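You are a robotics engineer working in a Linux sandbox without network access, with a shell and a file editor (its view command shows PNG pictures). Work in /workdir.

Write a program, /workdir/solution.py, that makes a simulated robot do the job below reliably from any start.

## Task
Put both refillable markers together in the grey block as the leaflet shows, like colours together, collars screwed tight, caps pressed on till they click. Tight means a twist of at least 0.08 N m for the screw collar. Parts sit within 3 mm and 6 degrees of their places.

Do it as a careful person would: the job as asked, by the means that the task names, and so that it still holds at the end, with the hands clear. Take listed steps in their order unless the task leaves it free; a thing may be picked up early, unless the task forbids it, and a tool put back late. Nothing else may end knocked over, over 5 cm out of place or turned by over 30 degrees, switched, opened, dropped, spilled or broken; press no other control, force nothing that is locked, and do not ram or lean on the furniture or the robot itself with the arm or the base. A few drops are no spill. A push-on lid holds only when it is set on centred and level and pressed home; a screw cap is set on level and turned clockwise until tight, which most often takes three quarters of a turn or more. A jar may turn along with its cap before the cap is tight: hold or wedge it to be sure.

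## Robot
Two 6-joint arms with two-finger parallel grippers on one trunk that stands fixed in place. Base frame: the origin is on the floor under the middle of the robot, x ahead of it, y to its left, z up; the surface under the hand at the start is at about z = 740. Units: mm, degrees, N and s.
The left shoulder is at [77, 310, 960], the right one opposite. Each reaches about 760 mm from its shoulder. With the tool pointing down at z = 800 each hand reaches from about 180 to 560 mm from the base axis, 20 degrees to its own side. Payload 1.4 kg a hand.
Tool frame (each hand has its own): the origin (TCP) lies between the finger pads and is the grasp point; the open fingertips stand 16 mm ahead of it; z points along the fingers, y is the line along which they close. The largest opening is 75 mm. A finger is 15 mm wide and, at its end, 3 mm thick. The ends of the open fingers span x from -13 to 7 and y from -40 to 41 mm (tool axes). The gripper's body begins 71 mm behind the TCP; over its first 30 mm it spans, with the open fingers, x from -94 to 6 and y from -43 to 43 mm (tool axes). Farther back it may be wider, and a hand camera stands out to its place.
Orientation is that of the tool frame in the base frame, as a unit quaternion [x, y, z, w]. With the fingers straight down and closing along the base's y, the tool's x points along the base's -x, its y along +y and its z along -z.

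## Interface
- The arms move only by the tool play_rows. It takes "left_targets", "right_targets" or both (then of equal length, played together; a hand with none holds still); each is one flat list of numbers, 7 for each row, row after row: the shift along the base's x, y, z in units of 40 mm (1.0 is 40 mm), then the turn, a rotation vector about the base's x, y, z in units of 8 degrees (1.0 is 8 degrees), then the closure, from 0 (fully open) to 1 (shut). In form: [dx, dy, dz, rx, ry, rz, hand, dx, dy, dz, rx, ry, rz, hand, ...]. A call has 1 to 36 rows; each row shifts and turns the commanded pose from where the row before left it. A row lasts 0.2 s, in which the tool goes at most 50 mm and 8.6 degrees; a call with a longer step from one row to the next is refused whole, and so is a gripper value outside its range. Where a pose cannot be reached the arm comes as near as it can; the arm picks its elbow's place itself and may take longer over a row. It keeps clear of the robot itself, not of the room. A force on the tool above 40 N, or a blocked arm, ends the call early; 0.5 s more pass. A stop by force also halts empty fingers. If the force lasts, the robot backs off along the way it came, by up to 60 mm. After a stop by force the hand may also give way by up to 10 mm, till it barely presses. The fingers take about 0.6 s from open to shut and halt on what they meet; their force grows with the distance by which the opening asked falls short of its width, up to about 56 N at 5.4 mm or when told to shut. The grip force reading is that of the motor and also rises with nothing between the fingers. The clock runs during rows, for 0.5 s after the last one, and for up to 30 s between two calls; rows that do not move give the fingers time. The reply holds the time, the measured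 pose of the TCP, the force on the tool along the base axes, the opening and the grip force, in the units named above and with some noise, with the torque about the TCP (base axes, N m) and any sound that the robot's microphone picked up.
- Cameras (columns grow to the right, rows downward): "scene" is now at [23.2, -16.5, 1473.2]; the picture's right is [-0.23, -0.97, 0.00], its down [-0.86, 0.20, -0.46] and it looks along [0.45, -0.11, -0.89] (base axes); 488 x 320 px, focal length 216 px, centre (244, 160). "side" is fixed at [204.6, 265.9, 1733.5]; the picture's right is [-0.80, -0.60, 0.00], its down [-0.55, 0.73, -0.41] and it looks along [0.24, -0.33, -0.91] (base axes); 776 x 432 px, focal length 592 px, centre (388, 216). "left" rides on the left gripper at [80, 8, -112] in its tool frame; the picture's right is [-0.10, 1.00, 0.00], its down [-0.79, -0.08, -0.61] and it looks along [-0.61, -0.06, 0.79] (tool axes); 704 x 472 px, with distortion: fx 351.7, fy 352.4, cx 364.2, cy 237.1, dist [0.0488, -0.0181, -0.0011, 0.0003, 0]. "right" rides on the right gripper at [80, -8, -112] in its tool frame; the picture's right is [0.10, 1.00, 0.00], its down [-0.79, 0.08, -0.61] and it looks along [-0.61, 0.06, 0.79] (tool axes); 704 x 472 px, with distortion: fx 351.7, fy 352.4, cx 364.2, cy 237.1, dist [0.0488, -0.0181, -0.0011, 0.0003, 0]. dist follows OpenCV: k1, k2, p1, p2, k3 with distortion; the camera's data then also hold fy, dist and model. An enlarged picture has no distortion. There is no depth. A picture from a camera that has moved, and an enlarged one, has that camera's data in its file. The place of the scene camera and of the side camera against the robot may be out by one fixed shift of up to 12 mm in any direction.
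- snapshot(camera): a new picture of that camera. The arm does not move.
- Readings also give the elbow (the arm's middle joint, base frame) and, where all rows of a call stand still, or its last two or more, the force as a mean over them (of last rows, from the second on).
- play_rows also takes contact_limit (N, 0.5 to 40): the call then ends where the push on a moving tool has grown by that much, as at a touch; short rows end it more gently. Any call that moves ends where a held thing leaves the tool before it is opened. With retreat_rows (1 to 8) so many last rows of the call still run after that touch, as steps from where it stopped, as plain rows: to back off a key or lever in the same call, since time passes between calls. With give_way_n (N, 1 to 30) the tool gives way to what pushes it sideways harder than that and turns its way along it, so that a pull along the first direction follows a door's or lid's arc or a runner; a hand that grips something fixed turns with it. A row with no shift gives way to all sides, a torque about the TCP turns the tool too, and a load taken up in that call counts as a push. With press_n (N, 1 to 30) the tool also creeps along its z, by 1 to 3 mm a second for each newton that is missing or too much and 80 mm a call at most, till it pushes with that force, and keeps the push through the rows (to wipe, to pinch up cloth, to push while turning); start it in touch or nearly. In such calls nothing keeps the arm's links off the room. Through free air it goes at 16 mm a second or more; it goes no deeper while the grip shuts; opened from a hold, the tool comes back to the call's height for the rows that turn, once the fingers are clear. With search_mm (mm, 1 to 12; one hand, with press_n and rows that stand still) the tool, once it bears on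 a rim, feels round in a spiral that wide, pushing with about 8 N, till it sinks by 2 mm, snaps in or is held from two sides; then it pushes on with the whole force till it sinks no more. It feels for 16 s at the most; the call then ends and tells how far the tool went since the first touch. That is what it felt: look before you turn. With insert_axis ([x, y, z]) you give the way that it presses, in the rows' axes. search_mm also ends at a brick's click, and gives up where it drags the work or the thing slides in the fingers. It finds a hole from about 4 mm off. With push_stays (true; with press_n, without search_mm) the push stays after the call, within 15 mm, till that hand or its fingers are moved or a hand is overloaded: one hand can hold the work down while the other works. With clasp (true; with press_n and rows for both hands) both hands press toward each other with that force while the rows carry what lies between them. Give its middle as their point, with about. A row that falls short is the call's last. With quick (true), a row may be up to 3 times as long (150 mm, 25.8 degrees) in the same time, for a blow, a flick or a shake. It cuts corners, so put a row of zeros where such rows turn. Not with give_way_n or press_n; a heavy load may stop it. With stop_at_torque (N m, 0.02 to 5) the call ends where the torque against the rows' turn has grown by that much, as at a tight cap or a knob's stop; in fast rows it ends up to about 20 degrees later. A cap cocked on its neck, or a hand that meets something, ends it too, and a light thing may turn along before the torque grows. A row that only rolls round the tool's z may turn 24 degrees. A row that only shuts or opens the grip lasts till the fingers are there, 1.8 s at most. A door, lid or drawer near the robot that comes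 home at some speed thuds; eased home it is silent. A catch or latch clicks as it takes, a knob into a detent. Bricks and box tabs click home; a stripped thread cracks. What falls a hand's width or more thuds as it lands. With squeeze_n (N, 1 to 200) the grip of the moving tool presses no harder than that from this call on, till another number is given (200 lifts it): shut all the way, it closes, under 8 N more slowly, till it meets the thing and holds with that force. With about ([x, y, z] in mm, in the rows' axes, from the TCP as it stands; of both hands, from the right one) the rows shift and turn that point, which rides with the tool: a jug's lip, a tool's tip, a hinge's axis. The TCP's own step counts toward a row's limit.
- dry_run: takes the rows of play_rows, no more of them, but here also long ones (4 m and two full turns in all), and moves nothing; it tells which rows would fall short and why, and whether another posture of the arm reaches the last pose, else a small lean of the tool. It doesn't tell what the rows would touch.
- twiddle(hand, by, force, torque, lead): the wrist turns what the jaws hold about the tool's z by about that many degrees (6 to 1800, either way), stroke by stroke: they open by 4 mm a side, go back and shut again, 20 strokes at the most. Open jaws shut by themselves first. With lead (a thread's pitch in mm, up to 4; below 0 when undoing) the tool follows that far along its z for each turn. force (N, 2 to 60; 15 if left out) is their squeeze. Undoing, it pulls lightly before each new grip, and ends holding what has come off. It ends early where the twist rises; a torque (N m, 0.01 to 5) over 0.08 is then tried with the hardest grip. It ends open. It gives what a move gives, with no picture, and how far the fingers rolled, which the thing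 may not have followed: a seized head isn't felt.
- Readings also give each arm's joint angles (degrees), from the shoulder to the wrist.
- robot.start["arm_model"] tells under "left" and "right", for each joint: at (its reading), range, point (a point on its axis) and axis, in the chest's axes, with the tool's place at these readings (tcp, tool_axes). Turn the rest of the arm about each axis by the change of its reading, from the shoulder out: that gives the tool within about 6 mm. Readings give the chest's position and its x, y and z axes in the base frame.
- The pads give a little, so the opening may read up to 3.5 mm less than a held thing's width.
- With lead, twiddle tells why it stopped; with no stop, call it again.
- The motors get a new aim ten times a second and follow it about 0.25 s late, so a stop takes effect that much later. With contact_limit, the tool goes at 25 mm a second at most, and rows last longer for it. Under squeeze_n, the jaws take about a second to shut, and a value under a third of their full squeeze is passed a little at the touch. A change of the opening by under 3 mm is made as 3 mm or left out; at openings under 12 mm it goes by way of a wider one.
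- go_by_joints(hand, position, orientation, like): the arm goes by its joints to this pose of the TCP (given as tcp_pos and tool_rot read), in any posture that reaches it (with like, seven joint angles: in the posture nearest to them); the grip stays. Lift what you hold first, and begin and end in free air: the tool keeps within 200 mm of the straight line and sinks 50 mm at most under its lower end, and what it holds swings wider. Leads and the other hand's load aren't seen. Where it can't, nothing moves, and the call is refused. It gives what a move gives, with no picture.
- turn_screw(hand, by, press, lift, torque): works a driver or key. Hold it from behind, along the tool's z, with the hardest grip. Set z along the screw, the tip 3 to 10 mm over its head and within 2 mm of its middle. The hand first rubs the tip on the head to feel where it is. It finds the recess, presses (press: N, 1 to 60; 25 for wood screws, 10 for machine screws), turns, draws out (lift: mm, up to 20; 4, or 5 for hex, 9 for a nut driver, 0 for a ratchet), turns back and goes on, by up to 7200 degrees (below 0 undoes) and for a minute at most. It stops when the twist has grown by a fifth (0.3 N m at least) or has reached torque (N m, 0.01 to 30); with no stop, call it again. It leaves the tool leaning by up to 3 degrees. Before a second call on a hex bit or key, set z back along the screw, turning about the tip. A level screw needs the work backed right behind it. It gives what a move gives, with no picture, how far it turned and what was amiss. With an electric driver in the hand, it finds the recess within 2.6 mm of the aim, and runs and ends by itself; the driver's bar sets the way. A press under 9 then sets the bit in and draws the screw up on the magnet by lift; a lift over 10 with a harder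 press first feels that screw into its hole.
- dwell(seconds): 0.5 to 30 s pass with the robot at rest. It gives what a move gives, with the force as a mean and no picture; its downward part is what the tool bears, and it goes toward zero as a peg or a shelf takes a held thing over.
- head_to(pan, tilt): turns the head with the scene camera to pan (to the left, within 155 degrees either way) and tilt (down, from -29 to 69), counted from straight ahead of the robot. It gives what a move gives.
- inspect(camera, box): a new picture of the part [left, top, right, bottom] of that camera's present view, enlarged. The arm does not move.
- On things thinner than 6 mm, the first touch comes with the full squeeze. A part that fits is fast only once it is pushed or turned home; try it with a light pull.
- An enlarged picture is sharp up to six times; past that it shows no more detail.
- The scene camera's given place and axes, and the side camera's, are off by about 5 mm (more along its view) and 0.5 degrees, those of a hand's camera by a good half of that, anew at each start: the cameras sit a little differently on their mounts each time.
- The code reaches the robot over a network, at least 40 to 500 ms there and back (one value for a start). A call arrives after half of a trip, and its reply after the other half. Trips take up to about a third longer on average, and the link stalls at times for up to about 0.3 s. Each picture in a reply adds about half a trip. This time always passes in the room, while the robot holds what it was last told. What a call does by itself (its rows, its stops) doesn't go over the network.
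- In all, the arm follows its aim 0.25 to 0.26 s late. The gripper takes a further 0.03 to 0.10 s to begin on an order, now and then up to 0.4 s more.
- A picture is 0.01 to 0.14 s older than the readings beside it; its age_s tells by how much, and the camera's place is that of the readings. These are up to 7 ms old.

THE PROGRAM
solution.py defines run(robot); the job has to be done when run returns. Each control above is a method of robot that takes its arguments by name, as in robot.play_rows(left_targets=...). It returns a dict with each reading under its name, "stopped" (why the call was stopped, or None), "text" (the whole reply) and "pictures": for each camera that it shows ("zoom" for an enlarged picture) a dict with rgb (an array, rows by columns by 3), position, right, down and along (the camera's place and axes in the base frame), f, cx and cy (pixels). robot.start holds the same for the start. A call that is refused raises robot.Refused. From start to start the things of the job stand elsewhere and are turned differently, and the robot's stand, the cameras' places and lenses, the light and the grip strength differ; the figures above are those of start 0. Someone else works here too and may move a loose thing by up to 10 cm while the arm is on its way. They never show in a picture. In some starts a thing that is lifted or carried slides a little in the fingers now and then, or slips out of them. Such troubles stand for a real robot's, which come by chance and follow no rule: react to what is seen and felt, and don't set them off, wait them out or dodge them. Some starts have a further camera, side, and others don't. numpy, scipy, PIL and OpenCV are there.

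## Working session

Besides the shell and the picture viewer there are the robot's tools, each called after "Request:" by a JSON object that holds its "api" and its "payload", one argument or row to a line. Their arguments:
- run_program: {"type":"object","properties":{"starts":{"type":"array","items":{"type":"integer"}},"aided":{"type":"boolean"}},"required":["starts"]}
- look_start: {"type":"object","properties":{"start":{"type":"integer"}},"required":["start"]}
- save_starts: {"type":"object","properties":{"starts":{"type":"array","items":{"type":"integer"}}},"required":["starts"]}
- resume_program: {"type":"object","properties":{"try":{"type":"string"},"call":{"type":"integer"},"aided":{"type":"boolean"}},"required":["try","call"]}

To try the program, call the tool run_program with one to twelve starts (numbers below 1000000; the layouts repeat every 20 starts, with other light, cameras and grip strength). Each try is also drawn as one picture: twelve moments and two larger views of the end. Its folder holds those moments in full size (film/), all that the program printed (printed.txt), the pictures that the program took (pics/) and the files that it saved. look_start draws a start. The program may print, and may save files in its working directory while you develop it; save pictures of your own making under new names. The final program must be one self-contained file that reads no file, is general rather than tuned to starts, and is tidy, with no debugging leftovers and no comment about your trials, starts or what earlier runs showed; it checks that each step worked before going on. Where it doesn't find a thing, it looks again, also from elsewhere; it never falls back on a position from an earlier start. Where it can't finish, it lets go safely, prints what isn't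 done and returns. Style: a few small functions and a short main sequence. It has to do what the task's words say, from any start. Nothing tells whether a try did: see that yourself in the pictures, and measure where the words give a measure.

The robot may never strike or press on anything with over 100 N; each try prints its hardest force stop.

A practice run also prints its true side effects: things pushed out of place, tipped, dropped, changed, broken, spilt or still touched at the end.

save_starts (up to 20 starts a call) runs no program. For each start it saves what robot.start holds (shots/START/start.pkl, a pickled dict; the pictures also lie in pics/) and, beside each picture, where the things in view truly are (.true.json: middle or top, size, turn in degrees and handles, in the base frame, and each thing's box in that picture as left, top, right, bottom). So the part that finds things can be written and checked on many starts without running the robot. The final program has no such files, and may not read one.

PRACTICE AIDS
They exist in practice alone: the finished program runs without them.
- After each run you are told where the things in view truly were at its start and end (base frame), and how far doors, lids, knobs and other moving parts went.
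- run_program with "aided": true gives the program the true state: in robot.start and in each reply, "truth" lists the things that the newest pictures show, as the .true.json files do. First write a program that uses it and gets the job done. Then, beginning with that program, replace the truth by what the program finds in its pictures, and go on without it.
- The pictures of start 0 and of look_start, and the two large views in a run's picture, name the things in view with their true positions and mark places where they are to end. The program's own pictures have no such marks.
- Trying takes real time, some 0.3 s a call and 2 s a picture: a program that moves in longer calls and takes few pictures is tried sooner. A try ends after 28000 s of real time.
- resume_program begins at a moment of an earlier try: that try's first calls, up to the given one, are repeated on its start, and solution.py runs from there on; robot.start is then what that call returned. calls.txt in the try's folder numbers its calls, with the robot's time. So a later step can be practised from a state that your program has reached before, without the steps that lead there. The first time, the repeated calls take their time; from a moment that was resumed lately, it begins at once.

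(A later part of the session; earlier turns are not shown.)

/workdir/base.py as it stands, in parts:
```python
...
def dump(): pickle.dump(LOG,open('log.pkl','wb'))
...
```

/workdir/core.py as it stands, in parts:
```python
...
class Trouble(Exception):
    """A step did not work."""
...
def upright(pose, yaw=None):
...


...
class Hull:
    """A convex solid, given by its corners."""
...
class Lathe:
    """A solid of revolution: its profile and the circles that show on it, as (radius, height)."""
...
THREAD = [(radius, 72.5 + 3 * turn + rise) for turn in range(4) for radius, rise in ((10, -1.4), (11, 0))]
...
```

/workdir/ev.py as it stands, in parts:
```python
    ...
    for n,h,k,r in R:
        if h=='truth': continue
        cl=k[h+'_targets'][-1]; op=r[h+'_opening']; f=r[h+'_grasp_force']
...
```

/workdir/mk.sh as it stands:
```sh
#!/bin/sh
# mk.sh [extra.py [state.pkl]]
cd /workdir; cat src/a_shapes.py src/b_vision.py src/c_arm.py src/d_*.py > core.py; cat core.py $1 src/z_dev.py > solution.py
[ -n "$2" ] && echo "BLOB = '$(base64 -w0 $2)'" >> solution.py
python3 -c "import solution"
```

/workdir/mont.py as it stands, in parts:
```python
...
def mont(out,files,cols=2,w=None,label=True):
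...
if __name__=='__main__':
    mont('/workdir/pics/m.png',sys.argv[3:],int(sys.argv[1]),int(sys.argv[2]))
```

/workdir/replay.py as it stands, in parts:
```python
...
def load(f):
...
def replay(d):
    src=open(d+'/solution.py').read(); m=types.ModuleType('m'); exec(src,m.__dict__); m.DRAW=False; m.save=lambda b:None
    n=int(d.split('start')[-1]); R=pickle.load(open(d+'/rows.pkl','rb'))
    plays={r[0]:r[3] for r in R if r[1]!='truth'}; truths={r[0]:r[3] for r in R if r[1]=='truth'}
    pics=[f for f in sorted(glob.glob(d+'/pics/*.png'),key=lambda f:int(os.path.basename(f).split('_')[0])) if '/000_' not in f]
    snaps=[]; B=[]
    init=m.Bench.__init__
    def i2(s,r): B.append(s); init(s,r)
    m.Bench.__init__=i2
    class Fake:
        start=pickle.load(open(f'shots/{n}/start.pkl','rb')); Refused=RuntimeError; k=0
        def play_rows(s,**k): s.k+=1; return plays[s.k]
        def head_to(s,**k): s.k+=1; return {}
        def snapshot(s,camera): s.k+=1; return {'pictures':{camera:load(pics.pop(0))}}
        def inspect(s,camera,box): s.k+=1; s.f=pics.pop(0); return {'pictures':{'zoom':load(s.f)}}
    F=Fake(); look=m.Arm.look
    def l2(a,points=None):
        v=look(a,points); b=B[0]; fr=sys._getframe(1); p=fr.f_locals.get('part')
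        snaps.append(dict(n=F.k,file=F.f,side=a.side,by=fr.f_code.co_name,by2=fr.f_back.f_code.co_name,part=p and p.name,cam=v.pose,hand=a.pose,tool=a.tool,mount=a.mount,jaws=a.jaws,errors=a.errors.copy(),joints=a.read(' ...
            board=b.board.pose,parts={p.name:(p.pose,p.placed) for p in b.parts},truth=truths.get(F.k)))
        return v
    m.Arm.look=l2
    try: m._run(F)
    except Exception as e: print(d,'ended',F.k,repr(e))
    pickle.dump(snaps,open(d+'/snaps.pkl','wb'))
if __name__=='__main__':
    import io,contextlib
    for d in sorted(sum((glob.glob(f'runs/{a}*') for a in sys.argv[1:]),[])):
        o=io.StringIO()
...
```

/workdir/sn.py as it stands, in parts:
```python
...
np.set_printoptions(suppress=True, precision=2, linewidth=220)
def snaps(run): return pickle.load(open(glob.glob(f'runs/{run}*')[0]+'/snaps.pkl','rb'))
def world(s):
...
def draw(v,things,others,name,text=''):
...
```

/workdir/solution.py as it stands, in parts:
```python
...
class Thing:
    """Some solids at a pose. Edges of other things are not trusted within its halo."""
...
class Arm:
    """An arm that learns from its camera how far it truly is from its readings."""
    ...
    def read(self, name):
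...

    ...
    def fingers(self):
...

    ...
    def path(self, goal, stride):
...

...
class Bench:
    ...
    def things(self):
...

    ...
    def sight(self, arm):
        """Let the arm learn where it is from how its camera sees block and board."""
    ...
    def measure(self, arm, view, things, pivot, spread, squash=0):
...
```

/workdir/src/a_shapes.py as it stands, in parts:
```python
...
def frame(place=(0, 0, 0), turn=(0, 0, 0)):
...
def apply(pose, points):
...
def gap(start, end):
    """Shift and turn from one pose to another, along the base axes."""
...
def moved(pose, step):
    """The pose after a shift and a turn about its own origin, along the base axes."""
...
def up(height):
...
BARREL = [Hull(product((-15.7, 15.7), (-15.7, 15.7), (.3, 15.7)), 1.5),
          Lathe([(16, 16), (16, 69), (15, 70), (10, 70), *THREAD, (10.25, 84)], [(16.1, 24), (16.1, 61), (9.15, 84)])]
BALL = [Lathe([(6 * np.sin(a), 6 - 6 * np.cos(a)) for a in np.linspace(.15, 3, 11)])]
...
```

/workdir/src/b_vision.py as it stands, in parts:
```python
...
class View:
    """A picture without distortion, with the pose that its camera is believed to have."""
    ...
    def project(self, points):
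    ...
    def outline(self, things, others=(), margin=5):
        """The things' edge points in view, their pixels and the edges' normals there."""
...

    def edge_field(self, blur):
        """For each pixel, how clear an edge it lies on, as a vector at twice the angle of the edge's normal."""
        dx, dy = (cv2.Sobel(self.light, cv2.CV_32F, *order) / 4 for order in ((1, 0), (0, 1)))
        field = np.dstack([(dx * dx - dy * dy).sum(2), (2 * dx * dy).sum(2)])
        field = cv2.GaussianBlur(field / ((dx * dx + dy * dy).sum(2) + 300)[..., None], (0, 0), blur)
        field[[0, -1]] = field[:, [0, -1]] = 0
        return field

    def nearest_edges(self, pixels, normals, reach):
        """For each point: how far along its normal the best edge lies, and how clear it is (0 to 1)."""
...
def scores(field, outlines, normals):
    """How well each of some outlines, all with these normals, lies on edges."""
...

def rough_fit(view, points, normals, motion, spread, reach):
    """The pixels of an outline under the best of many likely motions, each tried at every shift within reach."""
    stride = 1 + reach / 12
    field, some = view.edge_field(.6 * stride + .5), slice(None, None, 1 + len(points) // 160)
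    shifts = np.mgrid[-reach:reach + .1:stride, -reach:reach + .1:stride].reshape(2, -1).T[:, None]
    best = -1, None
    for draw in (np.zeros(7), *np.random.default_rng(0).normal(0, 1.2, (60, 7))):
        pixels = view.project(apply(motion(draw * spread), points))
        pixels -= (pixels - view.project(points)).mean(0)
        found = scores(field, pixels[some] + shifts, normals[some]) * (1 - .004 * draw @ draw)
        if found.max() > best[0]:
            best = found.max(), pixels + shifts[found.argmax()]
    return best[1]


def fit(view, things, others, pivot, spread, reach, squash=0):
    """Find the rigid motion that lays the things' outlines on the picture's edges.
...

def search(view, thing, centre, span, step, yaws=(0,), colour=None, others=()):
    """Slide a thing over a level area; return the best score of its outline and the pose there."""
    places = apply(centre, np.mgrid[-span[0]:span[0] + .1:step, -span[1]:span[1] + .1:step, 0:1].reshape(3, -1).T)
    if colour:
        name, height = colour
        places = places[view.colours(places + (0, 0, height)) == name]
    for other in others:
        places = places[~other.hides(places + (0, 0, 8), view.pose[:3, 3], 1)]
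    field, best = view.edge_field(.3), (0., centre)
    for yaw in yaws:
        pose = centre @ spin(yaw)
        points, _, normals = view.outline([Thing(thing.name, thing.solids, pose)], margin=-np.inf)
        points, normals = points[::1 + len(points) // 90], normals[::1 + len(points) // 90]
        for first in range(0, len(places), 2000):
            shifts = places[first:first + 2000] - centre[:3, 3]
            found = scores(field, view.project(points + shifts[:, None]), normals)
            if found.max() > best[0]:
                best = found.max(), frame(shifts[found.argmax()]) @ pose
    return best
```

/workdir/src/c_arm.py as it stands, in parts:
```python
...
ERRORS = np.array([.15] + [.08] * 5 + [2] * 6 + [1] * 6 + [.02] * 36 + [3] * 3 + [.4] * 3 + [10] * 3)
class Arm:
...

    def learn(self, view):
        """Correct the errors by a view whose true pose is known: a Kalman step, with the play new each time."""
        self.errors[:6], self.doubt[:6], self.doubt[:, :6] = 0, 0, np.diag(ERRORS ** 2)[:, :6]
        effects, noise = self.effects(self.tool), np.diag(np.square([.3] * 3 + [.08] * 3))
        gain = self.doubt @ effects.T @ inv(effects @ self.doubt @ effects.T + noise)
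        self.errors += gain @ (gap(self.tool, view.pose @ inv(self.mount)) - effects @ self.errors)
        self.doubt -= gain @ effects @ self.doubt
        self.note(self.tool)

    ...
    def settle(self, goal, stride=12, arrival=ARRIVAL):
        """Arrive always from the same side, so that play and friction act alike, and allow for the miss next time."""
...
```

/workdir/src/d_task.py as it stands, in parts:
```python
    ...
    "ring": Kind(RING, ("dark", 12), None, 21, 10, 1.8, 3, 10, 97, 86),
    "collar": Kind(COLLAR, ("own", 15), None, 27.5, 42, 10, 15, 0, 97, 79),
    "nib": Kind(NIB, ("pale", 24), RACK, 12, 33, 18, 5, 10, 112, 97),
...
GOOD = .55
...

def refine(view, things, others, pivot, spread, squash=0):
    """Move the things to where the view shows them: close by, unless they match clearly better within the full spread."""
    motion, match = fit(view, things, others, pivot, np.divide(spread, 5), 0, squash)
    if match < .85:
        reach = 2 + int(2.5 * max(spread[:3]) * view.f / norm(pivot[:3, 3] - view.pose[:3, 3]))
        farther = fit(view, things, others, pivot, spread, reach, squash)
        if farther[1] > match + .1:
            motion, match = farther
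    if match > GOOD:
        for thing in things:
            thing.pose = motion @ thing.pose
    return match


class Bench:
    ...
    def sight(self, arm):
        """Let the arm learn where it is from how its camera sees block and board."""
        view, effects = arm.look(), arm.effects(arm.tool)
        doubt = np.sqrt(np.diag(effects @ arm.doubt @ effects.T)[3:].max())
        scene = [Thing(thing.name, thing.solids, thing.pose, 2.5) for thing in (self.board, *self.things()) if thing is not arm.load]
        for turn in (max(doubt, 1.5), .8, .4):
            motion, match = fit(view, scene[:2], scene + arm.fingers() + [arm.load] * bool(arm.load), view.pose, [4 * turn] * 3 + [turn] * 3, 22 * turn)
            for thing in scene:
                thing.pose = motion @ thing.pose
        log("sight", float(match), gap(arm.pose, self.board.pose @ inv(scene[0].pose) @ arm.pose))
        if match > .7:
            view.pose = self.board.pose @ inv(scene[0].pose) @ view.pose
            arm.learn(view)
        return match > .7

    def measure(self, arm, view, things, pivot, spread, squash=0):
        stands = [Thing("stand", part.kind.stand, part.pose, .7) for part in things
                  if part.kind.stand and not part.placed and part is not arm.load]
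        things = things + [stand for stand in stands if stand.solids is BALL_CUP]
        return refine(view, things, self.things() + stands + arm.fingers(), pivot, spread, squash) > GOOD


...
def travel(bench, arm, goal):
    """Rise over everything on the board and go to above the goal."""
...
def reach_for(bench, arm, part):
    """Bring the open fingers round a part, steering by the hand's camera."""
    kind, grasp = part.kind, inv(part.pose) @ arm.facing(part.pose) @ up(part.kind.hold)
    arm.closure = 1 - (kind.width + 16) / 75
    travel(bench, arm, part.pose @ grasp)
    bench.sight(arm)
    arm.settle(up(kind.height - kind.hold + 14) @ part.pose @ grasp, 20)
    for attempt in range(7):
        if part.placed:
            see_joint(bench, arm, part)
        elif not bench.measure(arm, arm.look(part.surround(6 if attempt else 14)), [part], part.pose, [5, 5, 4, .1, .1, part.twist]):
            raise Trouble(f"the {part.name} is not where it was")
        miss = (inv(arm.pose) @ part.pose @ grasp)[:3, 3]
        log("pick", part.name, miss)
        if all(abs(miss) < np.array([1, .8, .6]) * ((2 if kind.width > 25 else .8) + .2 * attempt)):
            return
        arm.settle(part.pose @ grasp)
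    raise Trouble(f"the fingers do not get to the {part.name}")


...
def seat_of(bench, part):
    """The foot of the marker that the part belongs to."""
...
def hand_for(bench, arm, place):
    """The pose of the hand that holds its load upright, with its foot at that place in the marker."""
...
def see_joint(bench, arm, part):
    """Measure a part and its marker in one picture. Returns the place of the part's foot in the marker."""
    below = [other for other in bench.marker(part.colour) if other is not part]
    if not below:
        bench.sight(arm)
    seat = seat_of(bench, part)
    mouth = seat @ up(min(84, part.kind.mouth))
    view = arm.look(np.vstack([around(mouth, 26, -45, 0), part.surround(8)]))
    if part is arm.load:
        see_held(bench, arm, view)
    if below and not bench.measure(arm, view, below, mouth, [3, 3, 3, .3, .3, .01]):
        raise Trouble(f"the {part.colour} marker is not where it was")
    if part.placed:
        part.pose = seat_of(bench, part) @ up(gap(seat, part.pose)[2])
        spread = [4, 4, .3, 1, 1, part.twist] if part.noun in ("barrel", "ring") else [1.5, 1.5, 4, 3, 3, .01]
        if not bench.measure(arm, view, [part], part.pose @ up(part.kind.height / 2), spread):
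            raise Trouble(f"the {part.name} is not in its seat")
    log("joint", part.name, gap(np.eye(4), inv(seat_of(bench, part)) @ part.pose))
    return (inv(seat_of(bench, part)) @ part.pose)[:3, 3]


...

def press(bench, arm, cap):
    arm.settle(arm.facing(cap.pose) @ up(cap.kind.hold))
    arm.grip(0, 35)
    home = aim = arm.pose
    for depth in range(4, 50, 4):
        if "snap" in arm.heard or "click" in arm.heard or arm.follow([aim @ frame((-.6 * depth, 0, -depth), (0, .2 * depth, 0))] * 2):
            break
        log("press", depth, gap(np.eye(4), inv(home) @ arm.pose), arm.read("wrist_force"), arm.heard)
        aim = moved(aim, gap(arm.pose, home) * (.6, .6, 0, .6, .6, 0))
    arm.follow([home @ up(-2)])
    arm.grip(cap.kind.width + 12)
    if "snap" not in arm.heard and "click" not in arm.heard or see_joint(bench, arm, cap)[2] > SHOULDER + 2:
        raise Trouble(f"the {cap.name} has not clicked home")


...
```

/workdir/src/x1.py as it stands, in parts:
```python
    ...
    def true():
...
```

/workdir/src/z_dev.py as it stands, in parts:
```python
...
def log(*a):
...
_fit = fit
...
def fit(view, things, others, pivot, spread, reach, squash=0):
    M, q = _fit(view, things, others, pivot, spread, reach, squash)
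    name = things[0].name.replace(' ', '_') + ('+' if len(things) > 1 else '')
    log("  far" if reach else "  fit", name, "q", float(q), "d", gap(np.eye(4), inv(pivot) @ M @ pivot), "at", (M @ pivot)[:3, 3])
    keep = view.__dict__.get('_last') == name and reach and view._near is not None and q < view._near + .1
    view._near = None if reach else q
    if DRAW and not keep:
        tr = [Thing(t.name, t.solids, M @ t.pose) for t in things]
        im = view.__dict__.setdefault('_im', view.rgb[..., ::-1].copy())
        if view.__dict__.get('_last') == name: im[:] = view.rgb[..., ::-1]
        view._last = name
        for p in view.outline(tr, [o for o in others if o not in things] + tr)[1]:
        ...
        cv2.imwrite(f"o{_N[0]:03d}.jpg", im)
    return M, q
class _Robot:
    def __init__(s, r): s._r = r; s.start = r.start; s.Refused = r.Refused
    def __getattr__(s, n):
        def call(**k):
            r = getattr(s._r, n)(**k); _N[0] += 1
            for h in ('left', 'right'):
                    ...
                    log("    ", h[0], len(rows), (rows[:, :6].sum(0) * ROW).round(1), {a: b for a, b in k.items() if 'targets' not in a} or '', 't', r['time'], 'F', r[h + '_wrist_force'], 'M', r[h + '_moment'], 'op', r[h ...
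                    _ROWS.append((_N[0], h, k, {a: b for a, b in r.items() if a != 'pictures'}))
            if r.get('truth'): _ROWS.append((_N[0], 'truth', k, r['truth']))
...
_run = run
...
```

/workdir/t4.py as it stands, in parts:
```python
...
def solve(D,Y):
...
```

```bash
cd /workdir && cat > rec.py <<'EOF'
"""rec.py RUN... : replays a try and records the inputs of every measure() and sight() -> cases.pkl"""
import sys,glob,pickle,json,os,copy,numpy as np,types,io,contextlib
from replay import load
def replay(d):
    src=open(d+'/solution.py').read(); m=types.ModuleType('core'); sys.modules['core']=m; exec(src,m.__dict__); m.DRAW=False; m.save=lambda b:None
    R=pickle.load(open(d+'/rows.pkl','rb')); n=int(d.split('start')[-1])
    plays={r[0]:r[3] for r in R if r[1] not in('truth','start')}
    allp=sorted(glob.glob(d+'/pics/*.png'),key=lambda f:int(os.path.basename(f).split('_')[0])); pics=[f for f in allp if '/000_' not in f]
    st=[r[3] for r in R if r[1]=='start']
    class Fake:
        start=st[0] if st else pickle.load(open(f'shots/{n}/start.pkl','rb')); Refused=RuntimeError; k=0
        def play_rows(s,**k): s.k+=1; return plays[s.k]
        def head_to(s,**k): s.k+=1; return {}
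        def snapshot(s,camera): s.k+=1; s.f=pics.pop(0); return {'pictures':{camera:load(s.f)}}
        def inspect(s,camera,box): s.k+=1; s.f=pics.pop(0); return {'pictures':{'zoom':load(s.f)}}
    F=Fake(); C=[]; T=lambda t:m.Thing(t.name,t.solids,t.pose,t.halo)
    ref=m.refine
    def r2(view,things,others,pivot,spread,*a):
        c=dict(n=F.k,file=F.f,cam=view.pose,things=[T(t) for t in things],others=[T(t) for t in others if t not in things],pivot=pivot,spread=spread,args=a,by=sys._getframe(2).f_code.co_name)
        c['q']=q=ref(view,things,others,pivot,spread,*a); c['res']=things[0].pose; C.append(c); return q
    m.refine=r2
    look=m.Arm.look
    def l2(a,points=None):
        v=look(a,points); fr=sys._getframe(1)
        if fr.f_code.co_name=='sight':
            b=fr.f_locals['self']; C.append(dict(n=F.k,file=F.f,cam=v.pose,by='sight',things=[T(b.board),T(b.block)],others=[T(p) for p in b.parts if p is not a.load and p.pose is not None],fixed=a.fingers()+([T(a.load)] if a.load else [])))
        return v
    m.Arm.look=l2
    try: m._run(F)
    except Exception as e: print(d,'ended',F.k,repr(e))
    pickle.dump(C,open(d+'/cases.pkl','wb'))
if __name__=='__main__':
    for d in sorted(sum((glob.glob(f'runs/{a}*') for a in sys.argv[1:]),[])):
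        o=io.StringIO()
        with contextlib.redirect_stdout(o): replay(d)
        print(d,[l for l in o.getvalue().split('\n') if 'ended' in l])
EOF
sed -i "s/def __init__(s, r): s._r = r; s.start = r.start; s.Refused = r.Refused/def __init__(s, r): s._r = r; s.start = r.start; s.Refused = r.Refused; _ROWS.append((0, 'start', {}, dict(r.start)))/" src/z_dev.py
sed -i "s/if h=='truth': continue/if h in('truth','start'): continue/" ev.py
export OMP_NUM_THREADS=1 OPENBLAS_NUM_THREADS=1; (python3 rec.py 023_start106 023_start113 & python3 rec.py 023_start109 023_start110; wait); ls -la runs/023*/cases.pkl
```

```text
runs/023_start106 []
runs/023_start113 ["runs/023_start113 ended 17 Trouble('no sight')"]
runs/023_start109 []
runs/023_start110 []
-rw-r--r-- 1 agent agent 4200810 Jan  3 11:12 runs/023_start106/cases.pkl
-rw-r--r-- 1 agent agent 3119731 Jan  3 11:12 runs/023_start109/cases.pkl
-rw-r--r-- 1 agent agent 3762703 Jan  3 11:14 runs/023_start110/cases.pkl
-rw-r--r-- 1 agent agent   73228 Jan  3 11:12 runs/023_start113/cases.pkl
```

```bash
cd /workdir && cat > t25.py <<'EOF'
from sn import *
from mont import mont
ims=[]
def cases(run): return pickle.load(open(glob.glob(f'runs/{run}*')[0]+'/cases.pkl','rb'))
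C=[c for r in ('023_start106','023_start109','023_start110') for c in cases(r) if c['by']!='sight']
G={}
for c in C:
    k=(c['by'],c['things'][0].name.split()[-1],len(c['things'])>1); 
    G.setdefault(k,[]).append(c)
L=sorted((min(g,key=lambda c:c['q']) for g in G.values()),key=lambda c:c['q'])[:9]
for c in L:
    v=View(load(c['file']),c['cam']); M,q=fit(v,c['things'],c['others'],c['pivot'],c['spread'],20,*c['args'])
    tr=[Thing(t.name,t.solids,M@t.pose) for t in c['things']]; P,px,nr=v.outline(tr,c['others']+tr); o,cl=v.nearest_edges(px,nr,3)
    im=v.rgb[...,::-1].copy()
    for p,a,b in zip(px,o,cl): cv2.circle(im,tuple(int(x) for x in p*16),20,(255,0,0) if b<.3 else (0,255,0) if abs(a)<1.2 else (0,0,255),-1,16,4)
    cv2.putText(im,f"{c['file'][14:17]} {c['n']} {c['q']:.2f} {q:.2f}",(5,460),0,.8,(0,255,255),2); ims.append(im)
mont('pics/m.png',ims,3,600)
EOF
python3 t25.py
```

```text
(no output)
```

View /workdir/pics/m.png

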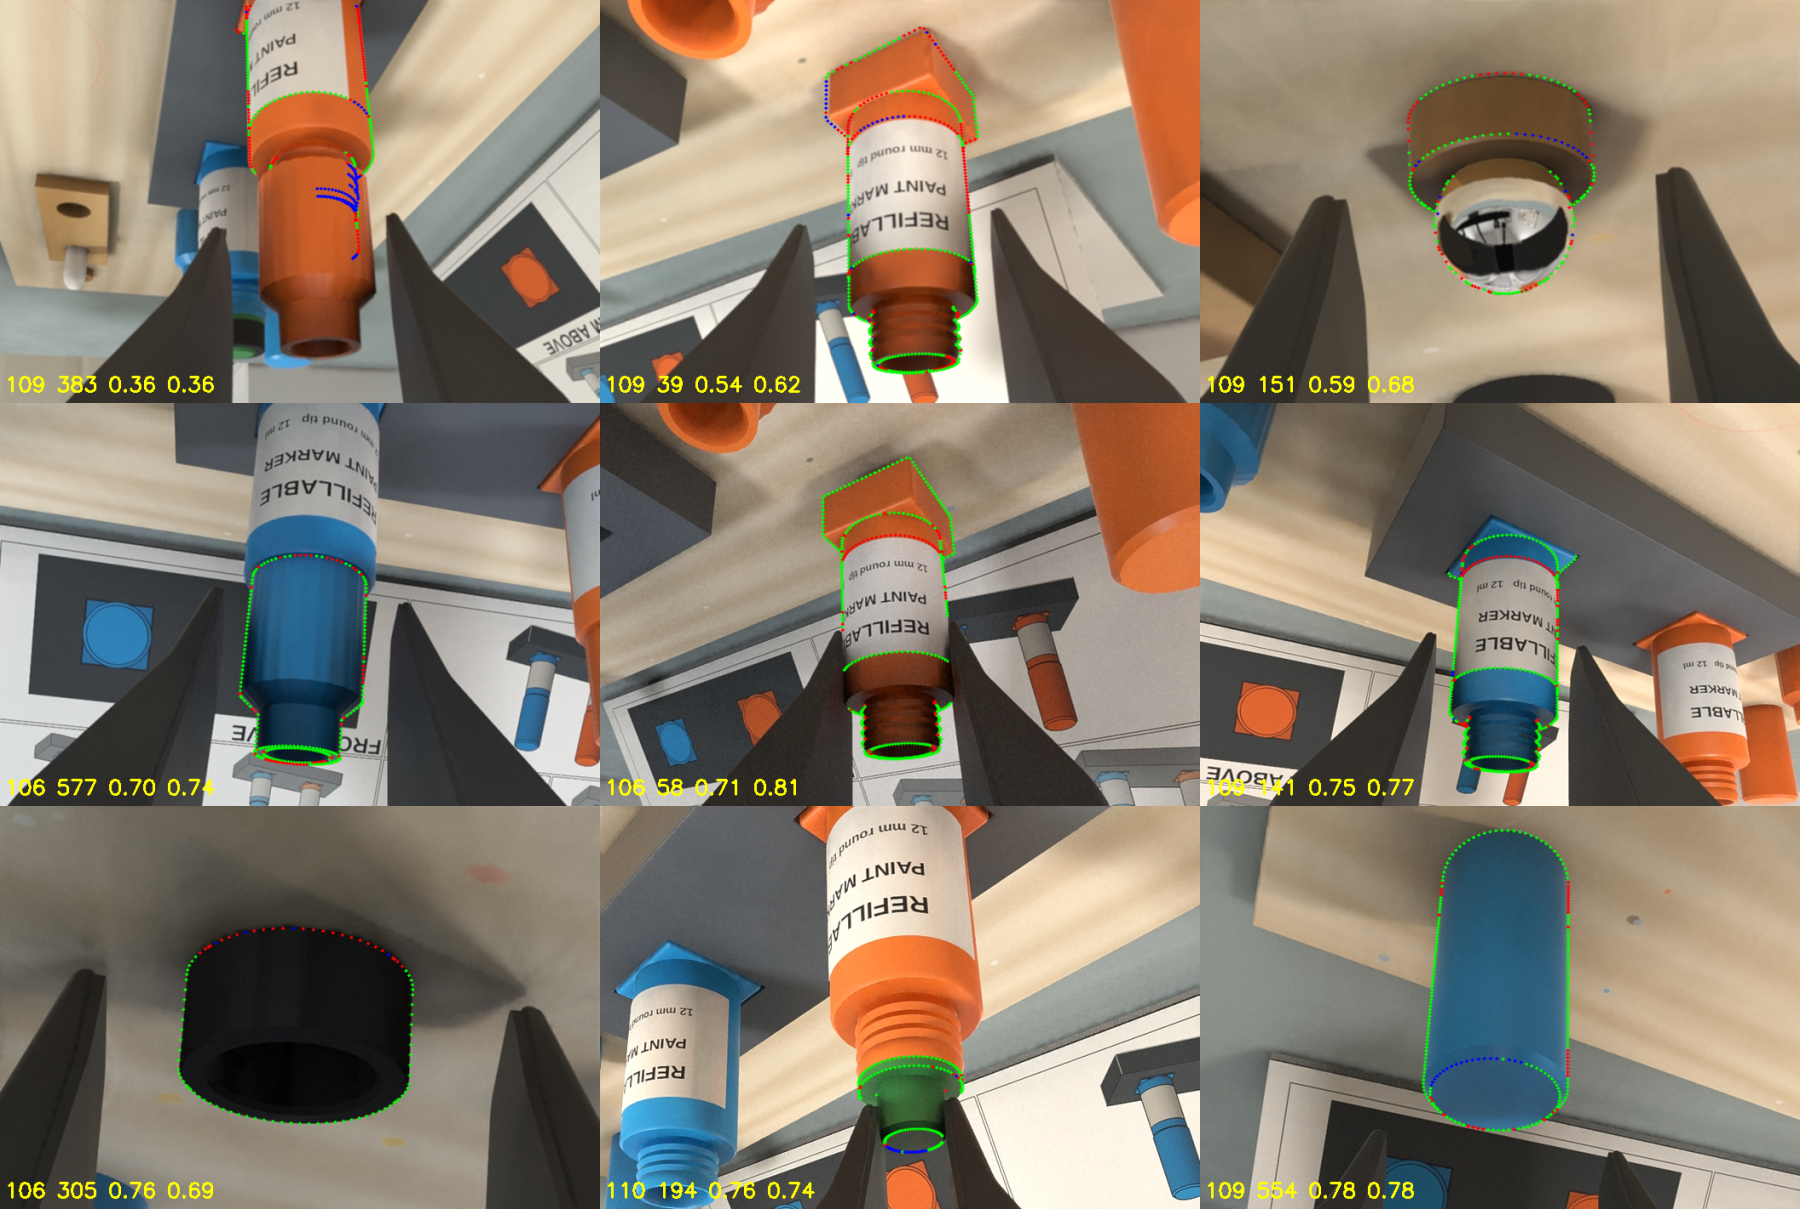

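```bash
cd /workdir && cat >> sn.py <<'EOF'
def cases(run): return pickle.load(open(glob.glob(f'runs/{run}*')[0]+'/cases.pkl','rb'))
EOF
cat > t26.py <<'EOF'
from sn import *
C=[c for r in ('023_start106','023_start109','023_start110') for c in cases(r) if c['by']=='see_held' and 'barrel' in c['things'][0].name][::4]
V=[View(load(c['file']),c['cam']) for c in C]
def test(lo=24,hi=61,f=15.7,r=16,top=84):
    B=[Hull(product((-f, f), (-f, f), (.3, 15.7)), 1.5),Lathe([(r, 16), (r, 69), (15, 70), (10, 70), *THREAD, (10.25, top)], [(r+.1, lo), (r+.1, hi), (9.15, top)])]
    Q=[fit(v,[Thing('b',B,c['res'])],c['others'],c['pivot'],c['spread'],0)[1] for c,v in zip(C,V)]
    print(lo,hi,f,r,top,np.mean(Q).round(3),np.min(Q).round(2))
for lo in (23.3,23.6,24,24.3,24.5,24.8): test(lo)
for hi in (60.7,61.3): test(24.5,hi)
for f in (15.5,15.9): test(24.5,f=f)
for r in (15.9,16.1,16.2): test(24.5,r=r)
EOF
python3 t26.py
```

```text
23.3 61 15.7 16 84 0.789 0.76
23.6 61 15.7 16 84 0.791 0.77
24 61 15.7 16 84 0.796 0.77
24.3 61 15.7 16 84 0.832 0.79
24.5 61 15.7 16 84 0.854 0.82
24.8 61 15.7 16 84 0.863 0.84
24.5 60.7 15.7 16 84 0.865 0.83
24.5 61.3 15.7 16 84 0.795 0.69
24.5 61 15.5 16 84 0.847 0.8
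24.5 61 15.9 16 84 0.85 0.82
24.5 61 15.7 15.9 84 0.838 0.8
24.5 61 15.7 16.1 84 0.848 0.81
24.5 61 15.7 16.2 84 0.836 0.78
```

```bash
cd /workdir && sed -i 's/(16.1, 24), (16.1, 61)/(16.1, 24.8), (16.1, 60.8)/' src/a_shapes.py && python3 - <<'EOF'
p='src/b_vision.py'; s=open(p).read()
a=s.index('def rough_fit'); b=s.index('def search')
s=s[:a]+'''def rough_offsets(view, points, normals, motions, reach):
    """How far outline points go along their normals under the best of these motions, each tried at every shift within reach."""
    stride, start = 1 + reach / 12, view.project(points)
    field, some = view.edge_field(.6 * stride + .5), slice(None, None, 1 + len(points) // 160)
    shifts = np.mgrid[-reach:reach + .1:stride, -reach:reach + .1:stride].reshape(2, -1).T[:, None]
    outlines = np.array([view.project(apply(motion, points)) for motion in motions])
    outlines -= (outlines - start).mean(1, keepdims=True)
    found = np.array([scores(field, outline[some] + shifts, normals[some]) for outline in outlines])
    best, shift = np.unravel_index(found.argmax(), found.shape)
    return ((outlines[best] + shifts[shift] - start) * normals).sum(1)


def fit(view, things, others, pivot, spread, wide, squash=0):
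    """Find the rigid motion that lays the things' outlines on the picture's edges, after a wide search if asked.

    spread is how far they may have shifted and turned in the pivot's axes, squash by about how many percent
    they are flattened along its y. Returns the share of the outline that then lies on edges, and the motion.
    """
    def motion(x):
        return pivot @ frame(x[:3], x[3:6]) @ np.diag([1, 1 - x[6] / 100, 1, 1]) @ inv(pivot)

    x, spread = np.r_[np.zeros(6), squash], np.r_[spread, squash + .01]
    others = [other for other in others if other not in things]
    per_mm, random = view.f / norm(pivot[:3, 3] - view.pose[:3, 3]), np.random.default_rng(0)
    for share, window in [(1, 1000), (.6, 1000), (.3, 1000)] * wide + [(0, window) for window in (12, 9, 7, 5, 3, 2, 2)[wide:]]:
        trial = [Thing(thing.name, thing.solids, motion(x) @ thing.pose) for thing in things]
        points, pixels, normals = view.outline(trial, others + trial)
        if len(points) < 15:
            return 0., np.eye(4)
        back = inv(motion(x))
        if share:
            draws = [motion(x + draw * spread) @ back for draw in (0, *random.normal(0, share, (60, 7)))]
            offsets, clarity = rough_offsets(view, points, normals, draws, 2 + 2.5 * share * per_mm * max(spread[:3])), 1.
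        else:
            offsets, clarity = view.nearest_edges(pixels, normals, window)
        slopes = np.stack([((view.project(apply(motion(x + d) @ back, points)) - pixels) * normals).sum(1) / .01
                           for d in .01 * np.eye(7)], 1)
        step, stiffness = np.zeros(7), len(points) / 15 / spread ** 2
        for scale in (1, .6, .4, .3, .3):
            weighted = slopes.T * clarity / (1 + ((offsets - slopes @ step) / (scale * window)) ** 2) ** 2
            step = solve(weighted @ slopes + np.diag(stiffness), weighted @ offsets - stiffness * x)
        x += step
    return np.mean((clarity > .3) & (abs(offsets - slopes @ step) < 1.2 + .05 * per_mm)), motion(np.r_[x[:6], 0])


'''+s[b:]
open(p,'w').write(s)
p='src/d_task.py'; s=open(p).read()
a=s.index('    motion, match = fit(view, things, others, pivot, np.divide'); b=s.index('    if match > GOOD:\n        for thing')
s=s[:a]+'''    match, motion = fit(view, things, others, pivot, np.divide(spread, 4), False, squash)
    if match < .85:
        farther = fit(view, things, others, pivot, spread, True, squash)
        if farther[0] > match + .1 * (match > .65):
            match, motion = farther
'''+s[b:]
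open(p,'w').write(s)
p='src/z_dev.py'; s=open(p).read()
s=s.replace("M, q = _fit(","q, M = _fit(").replace("return M, q","return q, M")
open(p,'w').write(s)
EOF
./mk.sh; cat > t27.py <<'EOF'
from sn import *
import time
C=[c for r in ('023_start113','023_start106','023_start109','023_start110') for c in [c for c in cases(r) if c['by']=='sight'][:60:1 if '113' in r else 2]][int(sys.argv[1])::2]
def sight(v,c,scheme):
    scene=[Thing(t.name,t.solids,t.pose,2.5) for t in c['things']+c['others']]
    fixed=[Thing(t.name,t.solids,v.pose@inv(c['cam'])@t.pose,t.halo) for t in c['fixed']]; best=(0,None)
    for sh,tu in scheme:
        q,M=fit(v,scene[:2],scene+fixed,scene[1].pose,[sh]*3+[tu]*3,True)
        if q>best[0]:
            for t in scene: t.pose=M@t.pose
            best=q,c['things'][0].pose@inv(scene[0].pose)@v.pose
        if q>.9: break
    return best
rng=np.random.default_rng(1); S={'a':[(4,1),(15,4),(8,3),(3,1)],'b':[(12,3),(12,3),(12,3),(3,1)],'c':[(15,4),(3,1)]}; R={k:[] for k in S}
for c in C:
    v=View(load(c['file']),c['cam']); q0,true=sight(v,c,S['a']+S['b']); 
    if '113' in c['file'] or q0<.85: print(c['file'][14:17],c['n'],round(q0,2),gap(c['cam'],true))
    for amp in (1,2,2):
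        v.pose=moved(true,rng.normal(0,1,6)*np.array([5,5,5,1.2,1.2,1.2])*amp)
        for k in S:
            t=time.time(); q,p=sight(v,c,S[k]); R[k].append((amp,q,norm(gap(true@up(140),p@up(140))[:3]),time.time()-t))
for k,r in R.items():
    r=np.array(r)
    for amp in (1,2):
        m=r[r[:,0]==amp]; ok=m[:,2]<1.5; print(k,amp,len(m),'ok',ok.mean().round(2),'minq ok',m[ok,1].min().round(2),'bad',[(round(a,2),round(b,1)) for a,b in m[~ok,1:3].tolist()],'t',m[:,3].mean().round(2))
EOF
export OMP_NUM_THREADS=1 OPENBLAS_NUM_THREADS=1; (python3 t27.py 0 > o0 & python3 t27.py 1 > o1; wait); cat o0 o1
```

```text
113 11 0.94 [ 4.89 25.93  9.01  2.08  7.23  0.66]
113 15 0.98 [28.1  10.09  1.05  0.83  4.44  0.54]
106 145 0.82 [-0.48  0.22 -0.08 -0.01  0.01 -0.03]
a 1 46 ok 0.85 minq ok 0.81 bad [(0.99, 3.1), (0.91, 3.3), (1.0, 1.9), (0.93, 2.3), (0.95, 2.2), (0.97, 1.5), (0.95, 1.8)] t 0.52
a 2 92 ok 0.84 minq ok 0.86 bad [(0.98, 2.8), (0.93, 3.0), (0.95, 1.9), (0.57, 20.6), (0.69, 28.7), (0.76, 2.5), (0.78, 2.2), (0.54, 21.6), (0.61, 18.3), (0.4, 67.0), (0.99, 1.5), (0.51, 64.8), (0.61, 62.6), (0.98, 2.1), (1.0, 9.3)] t 0.71
b 1 46 ok 0.96 minq ok 0.86 bad [(0.99, 4.0), (0.76, 2.4)] t 0.47
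b 2 92 ok 0.85 minq ok 0.81 bad [(0.98, 3.9), (0.99, 3.9), (0.95, 1.8), (0.58, 26.5), (0.7, 20.9), (0.93, 2.0), (0.94, 2.3), (0.97, 1.5), (0.4, 60.9), (0.96, 3.5), (0.48, 43.7), (0.55, 61.7), (0.98, 2.5), (1.0, 7.0)] t 0.5
c 1 46 ok 0.85 minq ok 0.81 bad [(0.99, 4.0), (0.53, 18.0), (0.72, 4.3), (0.7, 10.9), (0.62, 17.7), (0.73, 12.8), (0.67, 9.0)] t 0.45
c 2 92 ok 0.82 minq ok 0.8 bad [(0.98, 4.0), (0.99, 4.0), (0.65, 3.7), (0.75, 2.3), (0.77, 7.0), (0.62, 17.4), (0.31, 69.4), (0.76, 9.3), (0.82, 2.1), (0.54, 29.7), (0.48, 24.3), (0.6, 28.9), (0.96, 2.1), (0.45, 35.9), (0.49, 70.1), (0.98, 2.6), (1.0, 7.2)] t 0.42
113 13 0.99 [21.28  4.15  2.24  0.43  4.22 -0.06]
113 17 0.55 [  1.41  -4.41 -18.4   -0.01   1.55   0.55]
a 1 45 ok 0.8 minq ok 0.87 bad [(0.6, 31.0), (0.74, 13.3), (0.91, 4.0), (0.94, 3.3), (0.91, 1.5), (0.97, 2.3), (0.9, 1.6), (0.96, 1.8), (1.0, 5.7)] t 0.55
a 2 90 ok 0.81 minq ok 0.87 bad [(0.55, 77.3), (0.92, 31.3), (0.67, 21.7), (0.78, 16.9), (0.72, 24.7), (0.98, 2.8), (0.94, 3.0), (0.52, 26.6), (0.91, 1.8), (0.44, 44.3), (0.54, 14.0), (0.96, 1.5), (0.35, 33.1), (0.46, 77.4), (0.92, 3.7), (0.97, 13.3), (0.58, 71.0)] t 0.73
b 1 45 ok 0.91 minq ok 0.87 bad [(0.57, 10.3), (0.97, 2.2), (0.92, 2.1), (0.97, 6.2)] t 0.45
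b 2 90 ok 0.81 minq ok 0.88 bad [(0.51, 56.3), (0.93, 31.3), (0.69, 20.9), (0.71, 25.5), (0.6, 18.4), (0.98, 3.5), (0.93, 2.7), (0.67, 15.8), (0.62, 11.7), (0.97, 1.7), (0.94, 3.3), (0.96, 2.0), (0.96, 1.7), (0.45, 61.4), (0.47, 71.6), (1.0, 15.5), (0.8, 54.5)] t 0.53
c 1 45 ok 0.87 minq ok 0.87 bad [(0.57, 10.6), (0.57, 26.6), (0.83, 28.8), (0.91, 1.6), (0.84, 10.2), (0.98, 5.7)] t 0.37
c 2 90 ok 0.78 minq ok 0.88 bad [(0.49, 40.3), (0.82, 28.0), (0.55, 27.7), (0.65, 6.0), (0.68, 21.4), (0.74, 23.7), (0.69, 25.4), (0.94, 2.1), (0.52, 53.2), (0.98, 3.2), (1.0, 1.6), (0.7, 4.4), (0.77, 5.0), (0.96, 4.8), (0.96, 1.6), (0.44, 45.7), (0.5, 15.5), (0.34, 33.8), (0.77, 13.0), (0.99, 13.8)] t 0.46
```

```bash
cd /workdir && cat > t28.py <<'EOF'
exec(open('t27.py').read().split('rng=')[0].replace('[int(sys.argv[1])::2]',''))
from mont import mont
rng=np.random.default_rng(1); out=[]
for c in C[4:]:
    v=View(load(c['file']),c['cam']); q0,true=sight(v,c,[(4,1),(12,3)]); E=[]
    for _ in range(4):
        v.pose=moved(true,rng.normal(0,1,6)*np.array([3,3,3,.7,.7,.7])); q,p=sight(v,c,[(12,3)]); 
        if q>.85: E.append(norm(gap(true@up(140),p@up(140))[:3]))
    out.append((max(E,default=0),c,true,q0))
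out.sort(key=lambda o:-o[0]); print([round(float(o[0]),1) for o in out]); fs=[]
for i,(e,c,true,q) in enumerate(out[:18:2]):
    v=View(load(c['file']),true); draw(v,c['things'],c['things']+c['others']+[Thing(t.name,t.solids,true@inv(c['cam'])@t.pose,t.halo) for t in c['fixed']],f'pics/x{i}.jpg',f"{c['file'][14:17]} {c['n']} e{e:.1f} q{q:.2f}"); fs.append(f'pics/x{i}.jpg')
mont('pics/m.png',fs,3,480)
EOF
python3 t28.py
```

```text
[6.4, 4.5, 3.5, 1.5, 1.4, 1.2, 1.0, 0.8, 0.7, 0.7, 0.7, 0.7, 0.7, 0.6, 0.6, 0.6, 0.6, 0.6, 0.5, 0.5, 0.5, 0.5, 0.5, 0.5, 0.5, 0.4, 0.4, 0.4, 0.4, 0.4, 0.4, 0.4, 0.4, 0.4, 0.4, 0.4, 0.4, 0.4, 0.3, 0.3, 0.3, 0.3, 0.3, 0.3, 0.3, 0.3, 0.2, 0.2, 0.2, 0.2, 0.2, 0.2, 0.2, 0.2, 0.2, 0.2, 0.2, 0.2, 0.2, 0.2, 0.2, 0.1, 0.1, 0.1, 0.1, 0.1, 0.1, 0.1, 0.1, 0.1, 0.1, 0.1, 0.1, 0.1, 0.1, 0.1, 0.1, 0.1, 0.1, 0.1, 0.1, 0.0, 0.0, 0.0, 0.0, 0.0, 0.0]
```

View /workdir/pics/m.png

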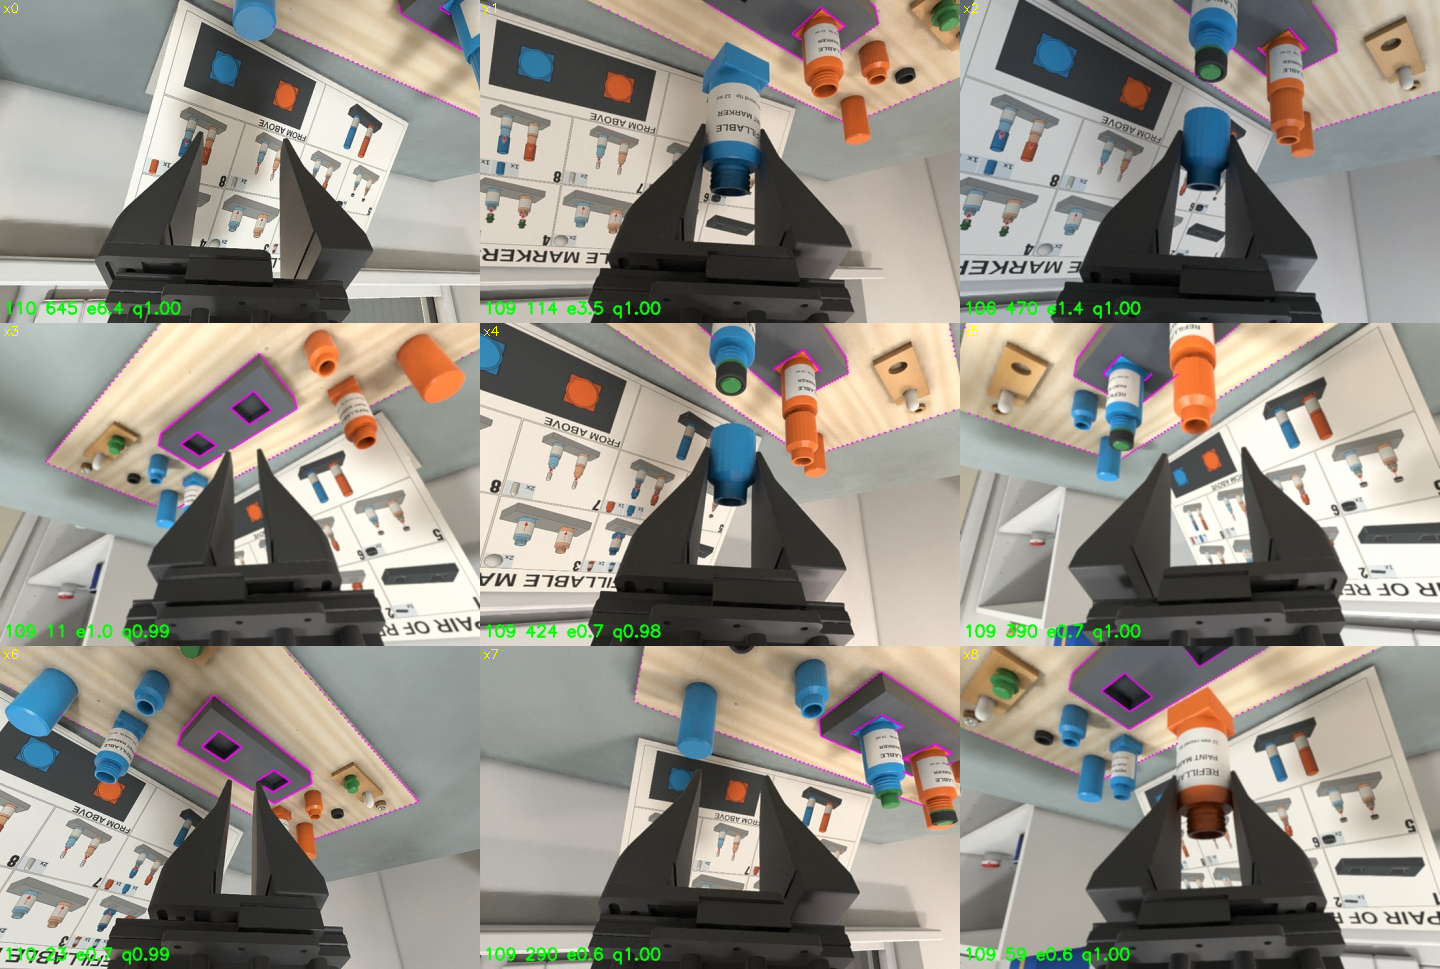

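```bash
cd /workdir && python3 - <<'EOF'
def sub(p,*pairs):
    s=open(p).read()
    for a,b in pairs:
        if isinstance(a,tuple): i=s.index(a[0]); j=s.index(a[1],i); s=s[:i]+b+s[j:]
        else:
            assert s.count(a)==1,a; s=s.replace(a,b)
    open(p,'w').write(s)
import inspect
open('ed.py','w').write('''def sub(p,*pairs):
    s=open(p).read()
    for a,b in pairs:
        if isinstance(a,tuple): i=s.index(a[0]); j=s.index(a[1],i) if a[1] else len(s); s=s[:i]+b+s[j:]
        else:
            assert s.count(a)==1,a; s=s.replace(a,b)
    open(p,'w').write(s)
''')
sub('src/b_vision.py',
('''    def edge_field(self''','''    def slopes(self, points, normals, motion, count):
        """How far outline points go along their normals for each of a motion's numbers."""
        return np.stack([((self.project(apply(motion(step), points)) - self.project(points)) * normals).sum(1) / .01
                         for step in .01 * np.eye(count)], 1)

    def edge_field(self'''),
(('        slopes = np.stack([((view.project(apply(motion(x + d)','        step, stiffness'),'        slopes = view.slopes(points, normals, lambda step: motion(x + step) @ back, 7)\n'))
sub('src/c_arm.py',
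(('    def learn(','        gain = '),'''    def learn(self, view, points, normals):
        """Correct the errors by a view whose true pose is known from these edges: a Kalman step, with the play new each time."""
        self.errors[:6], self.doubt[:6], self.doubt[:, :6] = 0, 0, np.diag(ERRORS ** 2)[:, :6]
        slopes = view.slopes(points, normals, lambda step: moved(self.tool, step) @ inv(self.tool), 6)
        effects, noise = self.effects(self.tool), np.diag(np.square([.2] * 3 + [.06] * 3)) + 2 * inv(slopes.T @ slopes)
'''))
sub('src/d_task.py',
(('        view, effects = arm.look(), arm.effects','    def measure('),'''        view, best = arm.look(), (0, arm.camera.pose)
        scene = [Thing(thing.name, thing.solids, thing.pose, 2.5) for thing in (self.board, *self.things()) if thing is not arm.load]
        hand = arm.fingers() + [arm.load] * bool(arm.load)
        for shift, turn in ((10, 2), (25, 4), (12, 3), (12, 3), (5, 1.5)):
            hiding = scene + [Thing(thing.name, thing.solids, view.pose @ inv(arm.camera.pose) @ thing.pose, 1) for thing in hand]
            match, motion = fit(view, scene[:2], hiding, self.block.pose, [shift] * 3 + [turn] * 3, True)
            if match > best[0]:
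                best = match, view.pose = match, inv(motion) @ view.pose
            if match > .93:
                break
        log("sight", float(best[0]), gap(arm.pose, view.pose @ inv(arm.camera.pose) @ arm.pose))
        if best[0] > .78:
            arm.learn(view, *view.outline(scene[:2], hiding)[::2])
        return best[0] > .78

'''),
('''def refine(''','''def level(things, height):
    """Stand things upright about a point on the first one's axis: a tilt that a picture gives them is the camera's."""
    pivot = things[0].pose @ up(height)
    for thing in things:
        thing.pose = upright(pivot) @ inv(pivot) @ thing.pose


def refine('''),
('27.5, 42, 10, 15, 0, 97, 79','27.5, 42, 10, 25, 0, 96, 79'),
('[part], part.pose, [5, 5, 4, .1, .1, part.twist]):\n            raise Trouble(f"the {part.name} is not where it was")\n','[part], part.pose @ up(kind.hold), [5, 5, 4, 1.5, 1.5, part.twist]):\n            raise Trouble(f"the {part.name} is not where it was")\n        level([part], kind.hold)\n'),
(('    if below and not bench.measure(','def press('),'''    part.halo = 5 if part.placed else -.3
    seen, part.halo = not below or bench.measure(arm, view, below, mouth, [4, 4, 3, 1.5, 1.5, .01]), -.3
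    if not seen:
        raise Trouble(f"the {part.colour} marker is not where it was")
    if part.placed:
        part.pose = seat_of(bench, part) @ up(gap(seat, part.pose)[2])
        spread = [4, 4, .3, 1, 1, part.twist] if part.noun in ("barrel", "ring") else [1.5, 1.5, 4, 3, 3, .01]
        if not bench.measure(arm, view, [part], part.pose @ up(part.kind.height / 2), spread):
            raise Trouble(f"the {part.name} is not in its seat")
    if below:
        level(bench.marker(part.colour), 84)
    log("joint", part.name, gap(np.eye(4), inv(seat_of(bench, part)) @ part.pose))
    return (inv(seat_of(bench, part)) @ part.pose)[:3, 3]


def line_up(bench, arm, part, place):
    for attempt in range(8):
        arm.settle(hand_for(bench, arm, place))
        see_joint(bench, arm, part)
        miss = gap(part.pose, hand_for(bench, arm, place) @ arm.hold)
        log("line", part.name, miss)
        if norm(miss[:2]) < (1.7 if part.noun in ("ball", "cap") else .55) + .12 * attempt and abs(miss[2:]).max() < 2.3:
            return True


def lower(bench, arm, part, aside):
    """Lower a lined-up part by stages. Tells whether it got to its seat."""
    kind, slack = part.kind, 3
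    for height in (*np.arange(kind.mouth - 4.5, kind.seat + 2, -10), kind.seat, kind.seat, kind.seat):
        arm.settle(hand_for(bench, arm, (*aside, height - .5)), 2, arrival=())
        reached = see_joint(bench, arm, part)[2]
        if not kind.seat + 2 < reached < height + slack:
            break
        aside, slack = (0, 0), 6
    if reached > kind.seat + 2: log("TROUBLE", f"the {part.name} caught", float(reached))
    return reached < kind.seat + 2


def insert(bench, arm, part):
    """Bring a held part into its marker. It is aimed a little short, since a hand that bears on a rim slides forward."""
    kind, marker = part.kind, bench.marker(part.colour)
    offset = (inv(marker[0].pose) @ marker[-1].pose)[:2, 3] if part.noun == "collar" else np.zeros(2)
    travel(bench, arm, hand_for(bench, arm, (0, 0, kind.mouth + 15)))
    bench.sight(arm)
    see_joint(bench, arm, part)
    arm.settle(hand_for(bench, arm, (0, 0, kind.mouth + 6)), 20)
    bench.sight(arm)
    see_joint(bench, arm, part)
    for short in (.3, 1, 0, 1.5, .6, -.6):
        aside = offset - short * arm.pose[:2, 0]
        if line_up(bench, arm, part, (*aside, kind.mouth + 2.5)) and lower(bench, arm, part, aside):
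            return
    raise Trouble(f"the {part.name} does not go in")


'''))
EOF
./mk.sh
```

```text
(no output)
```

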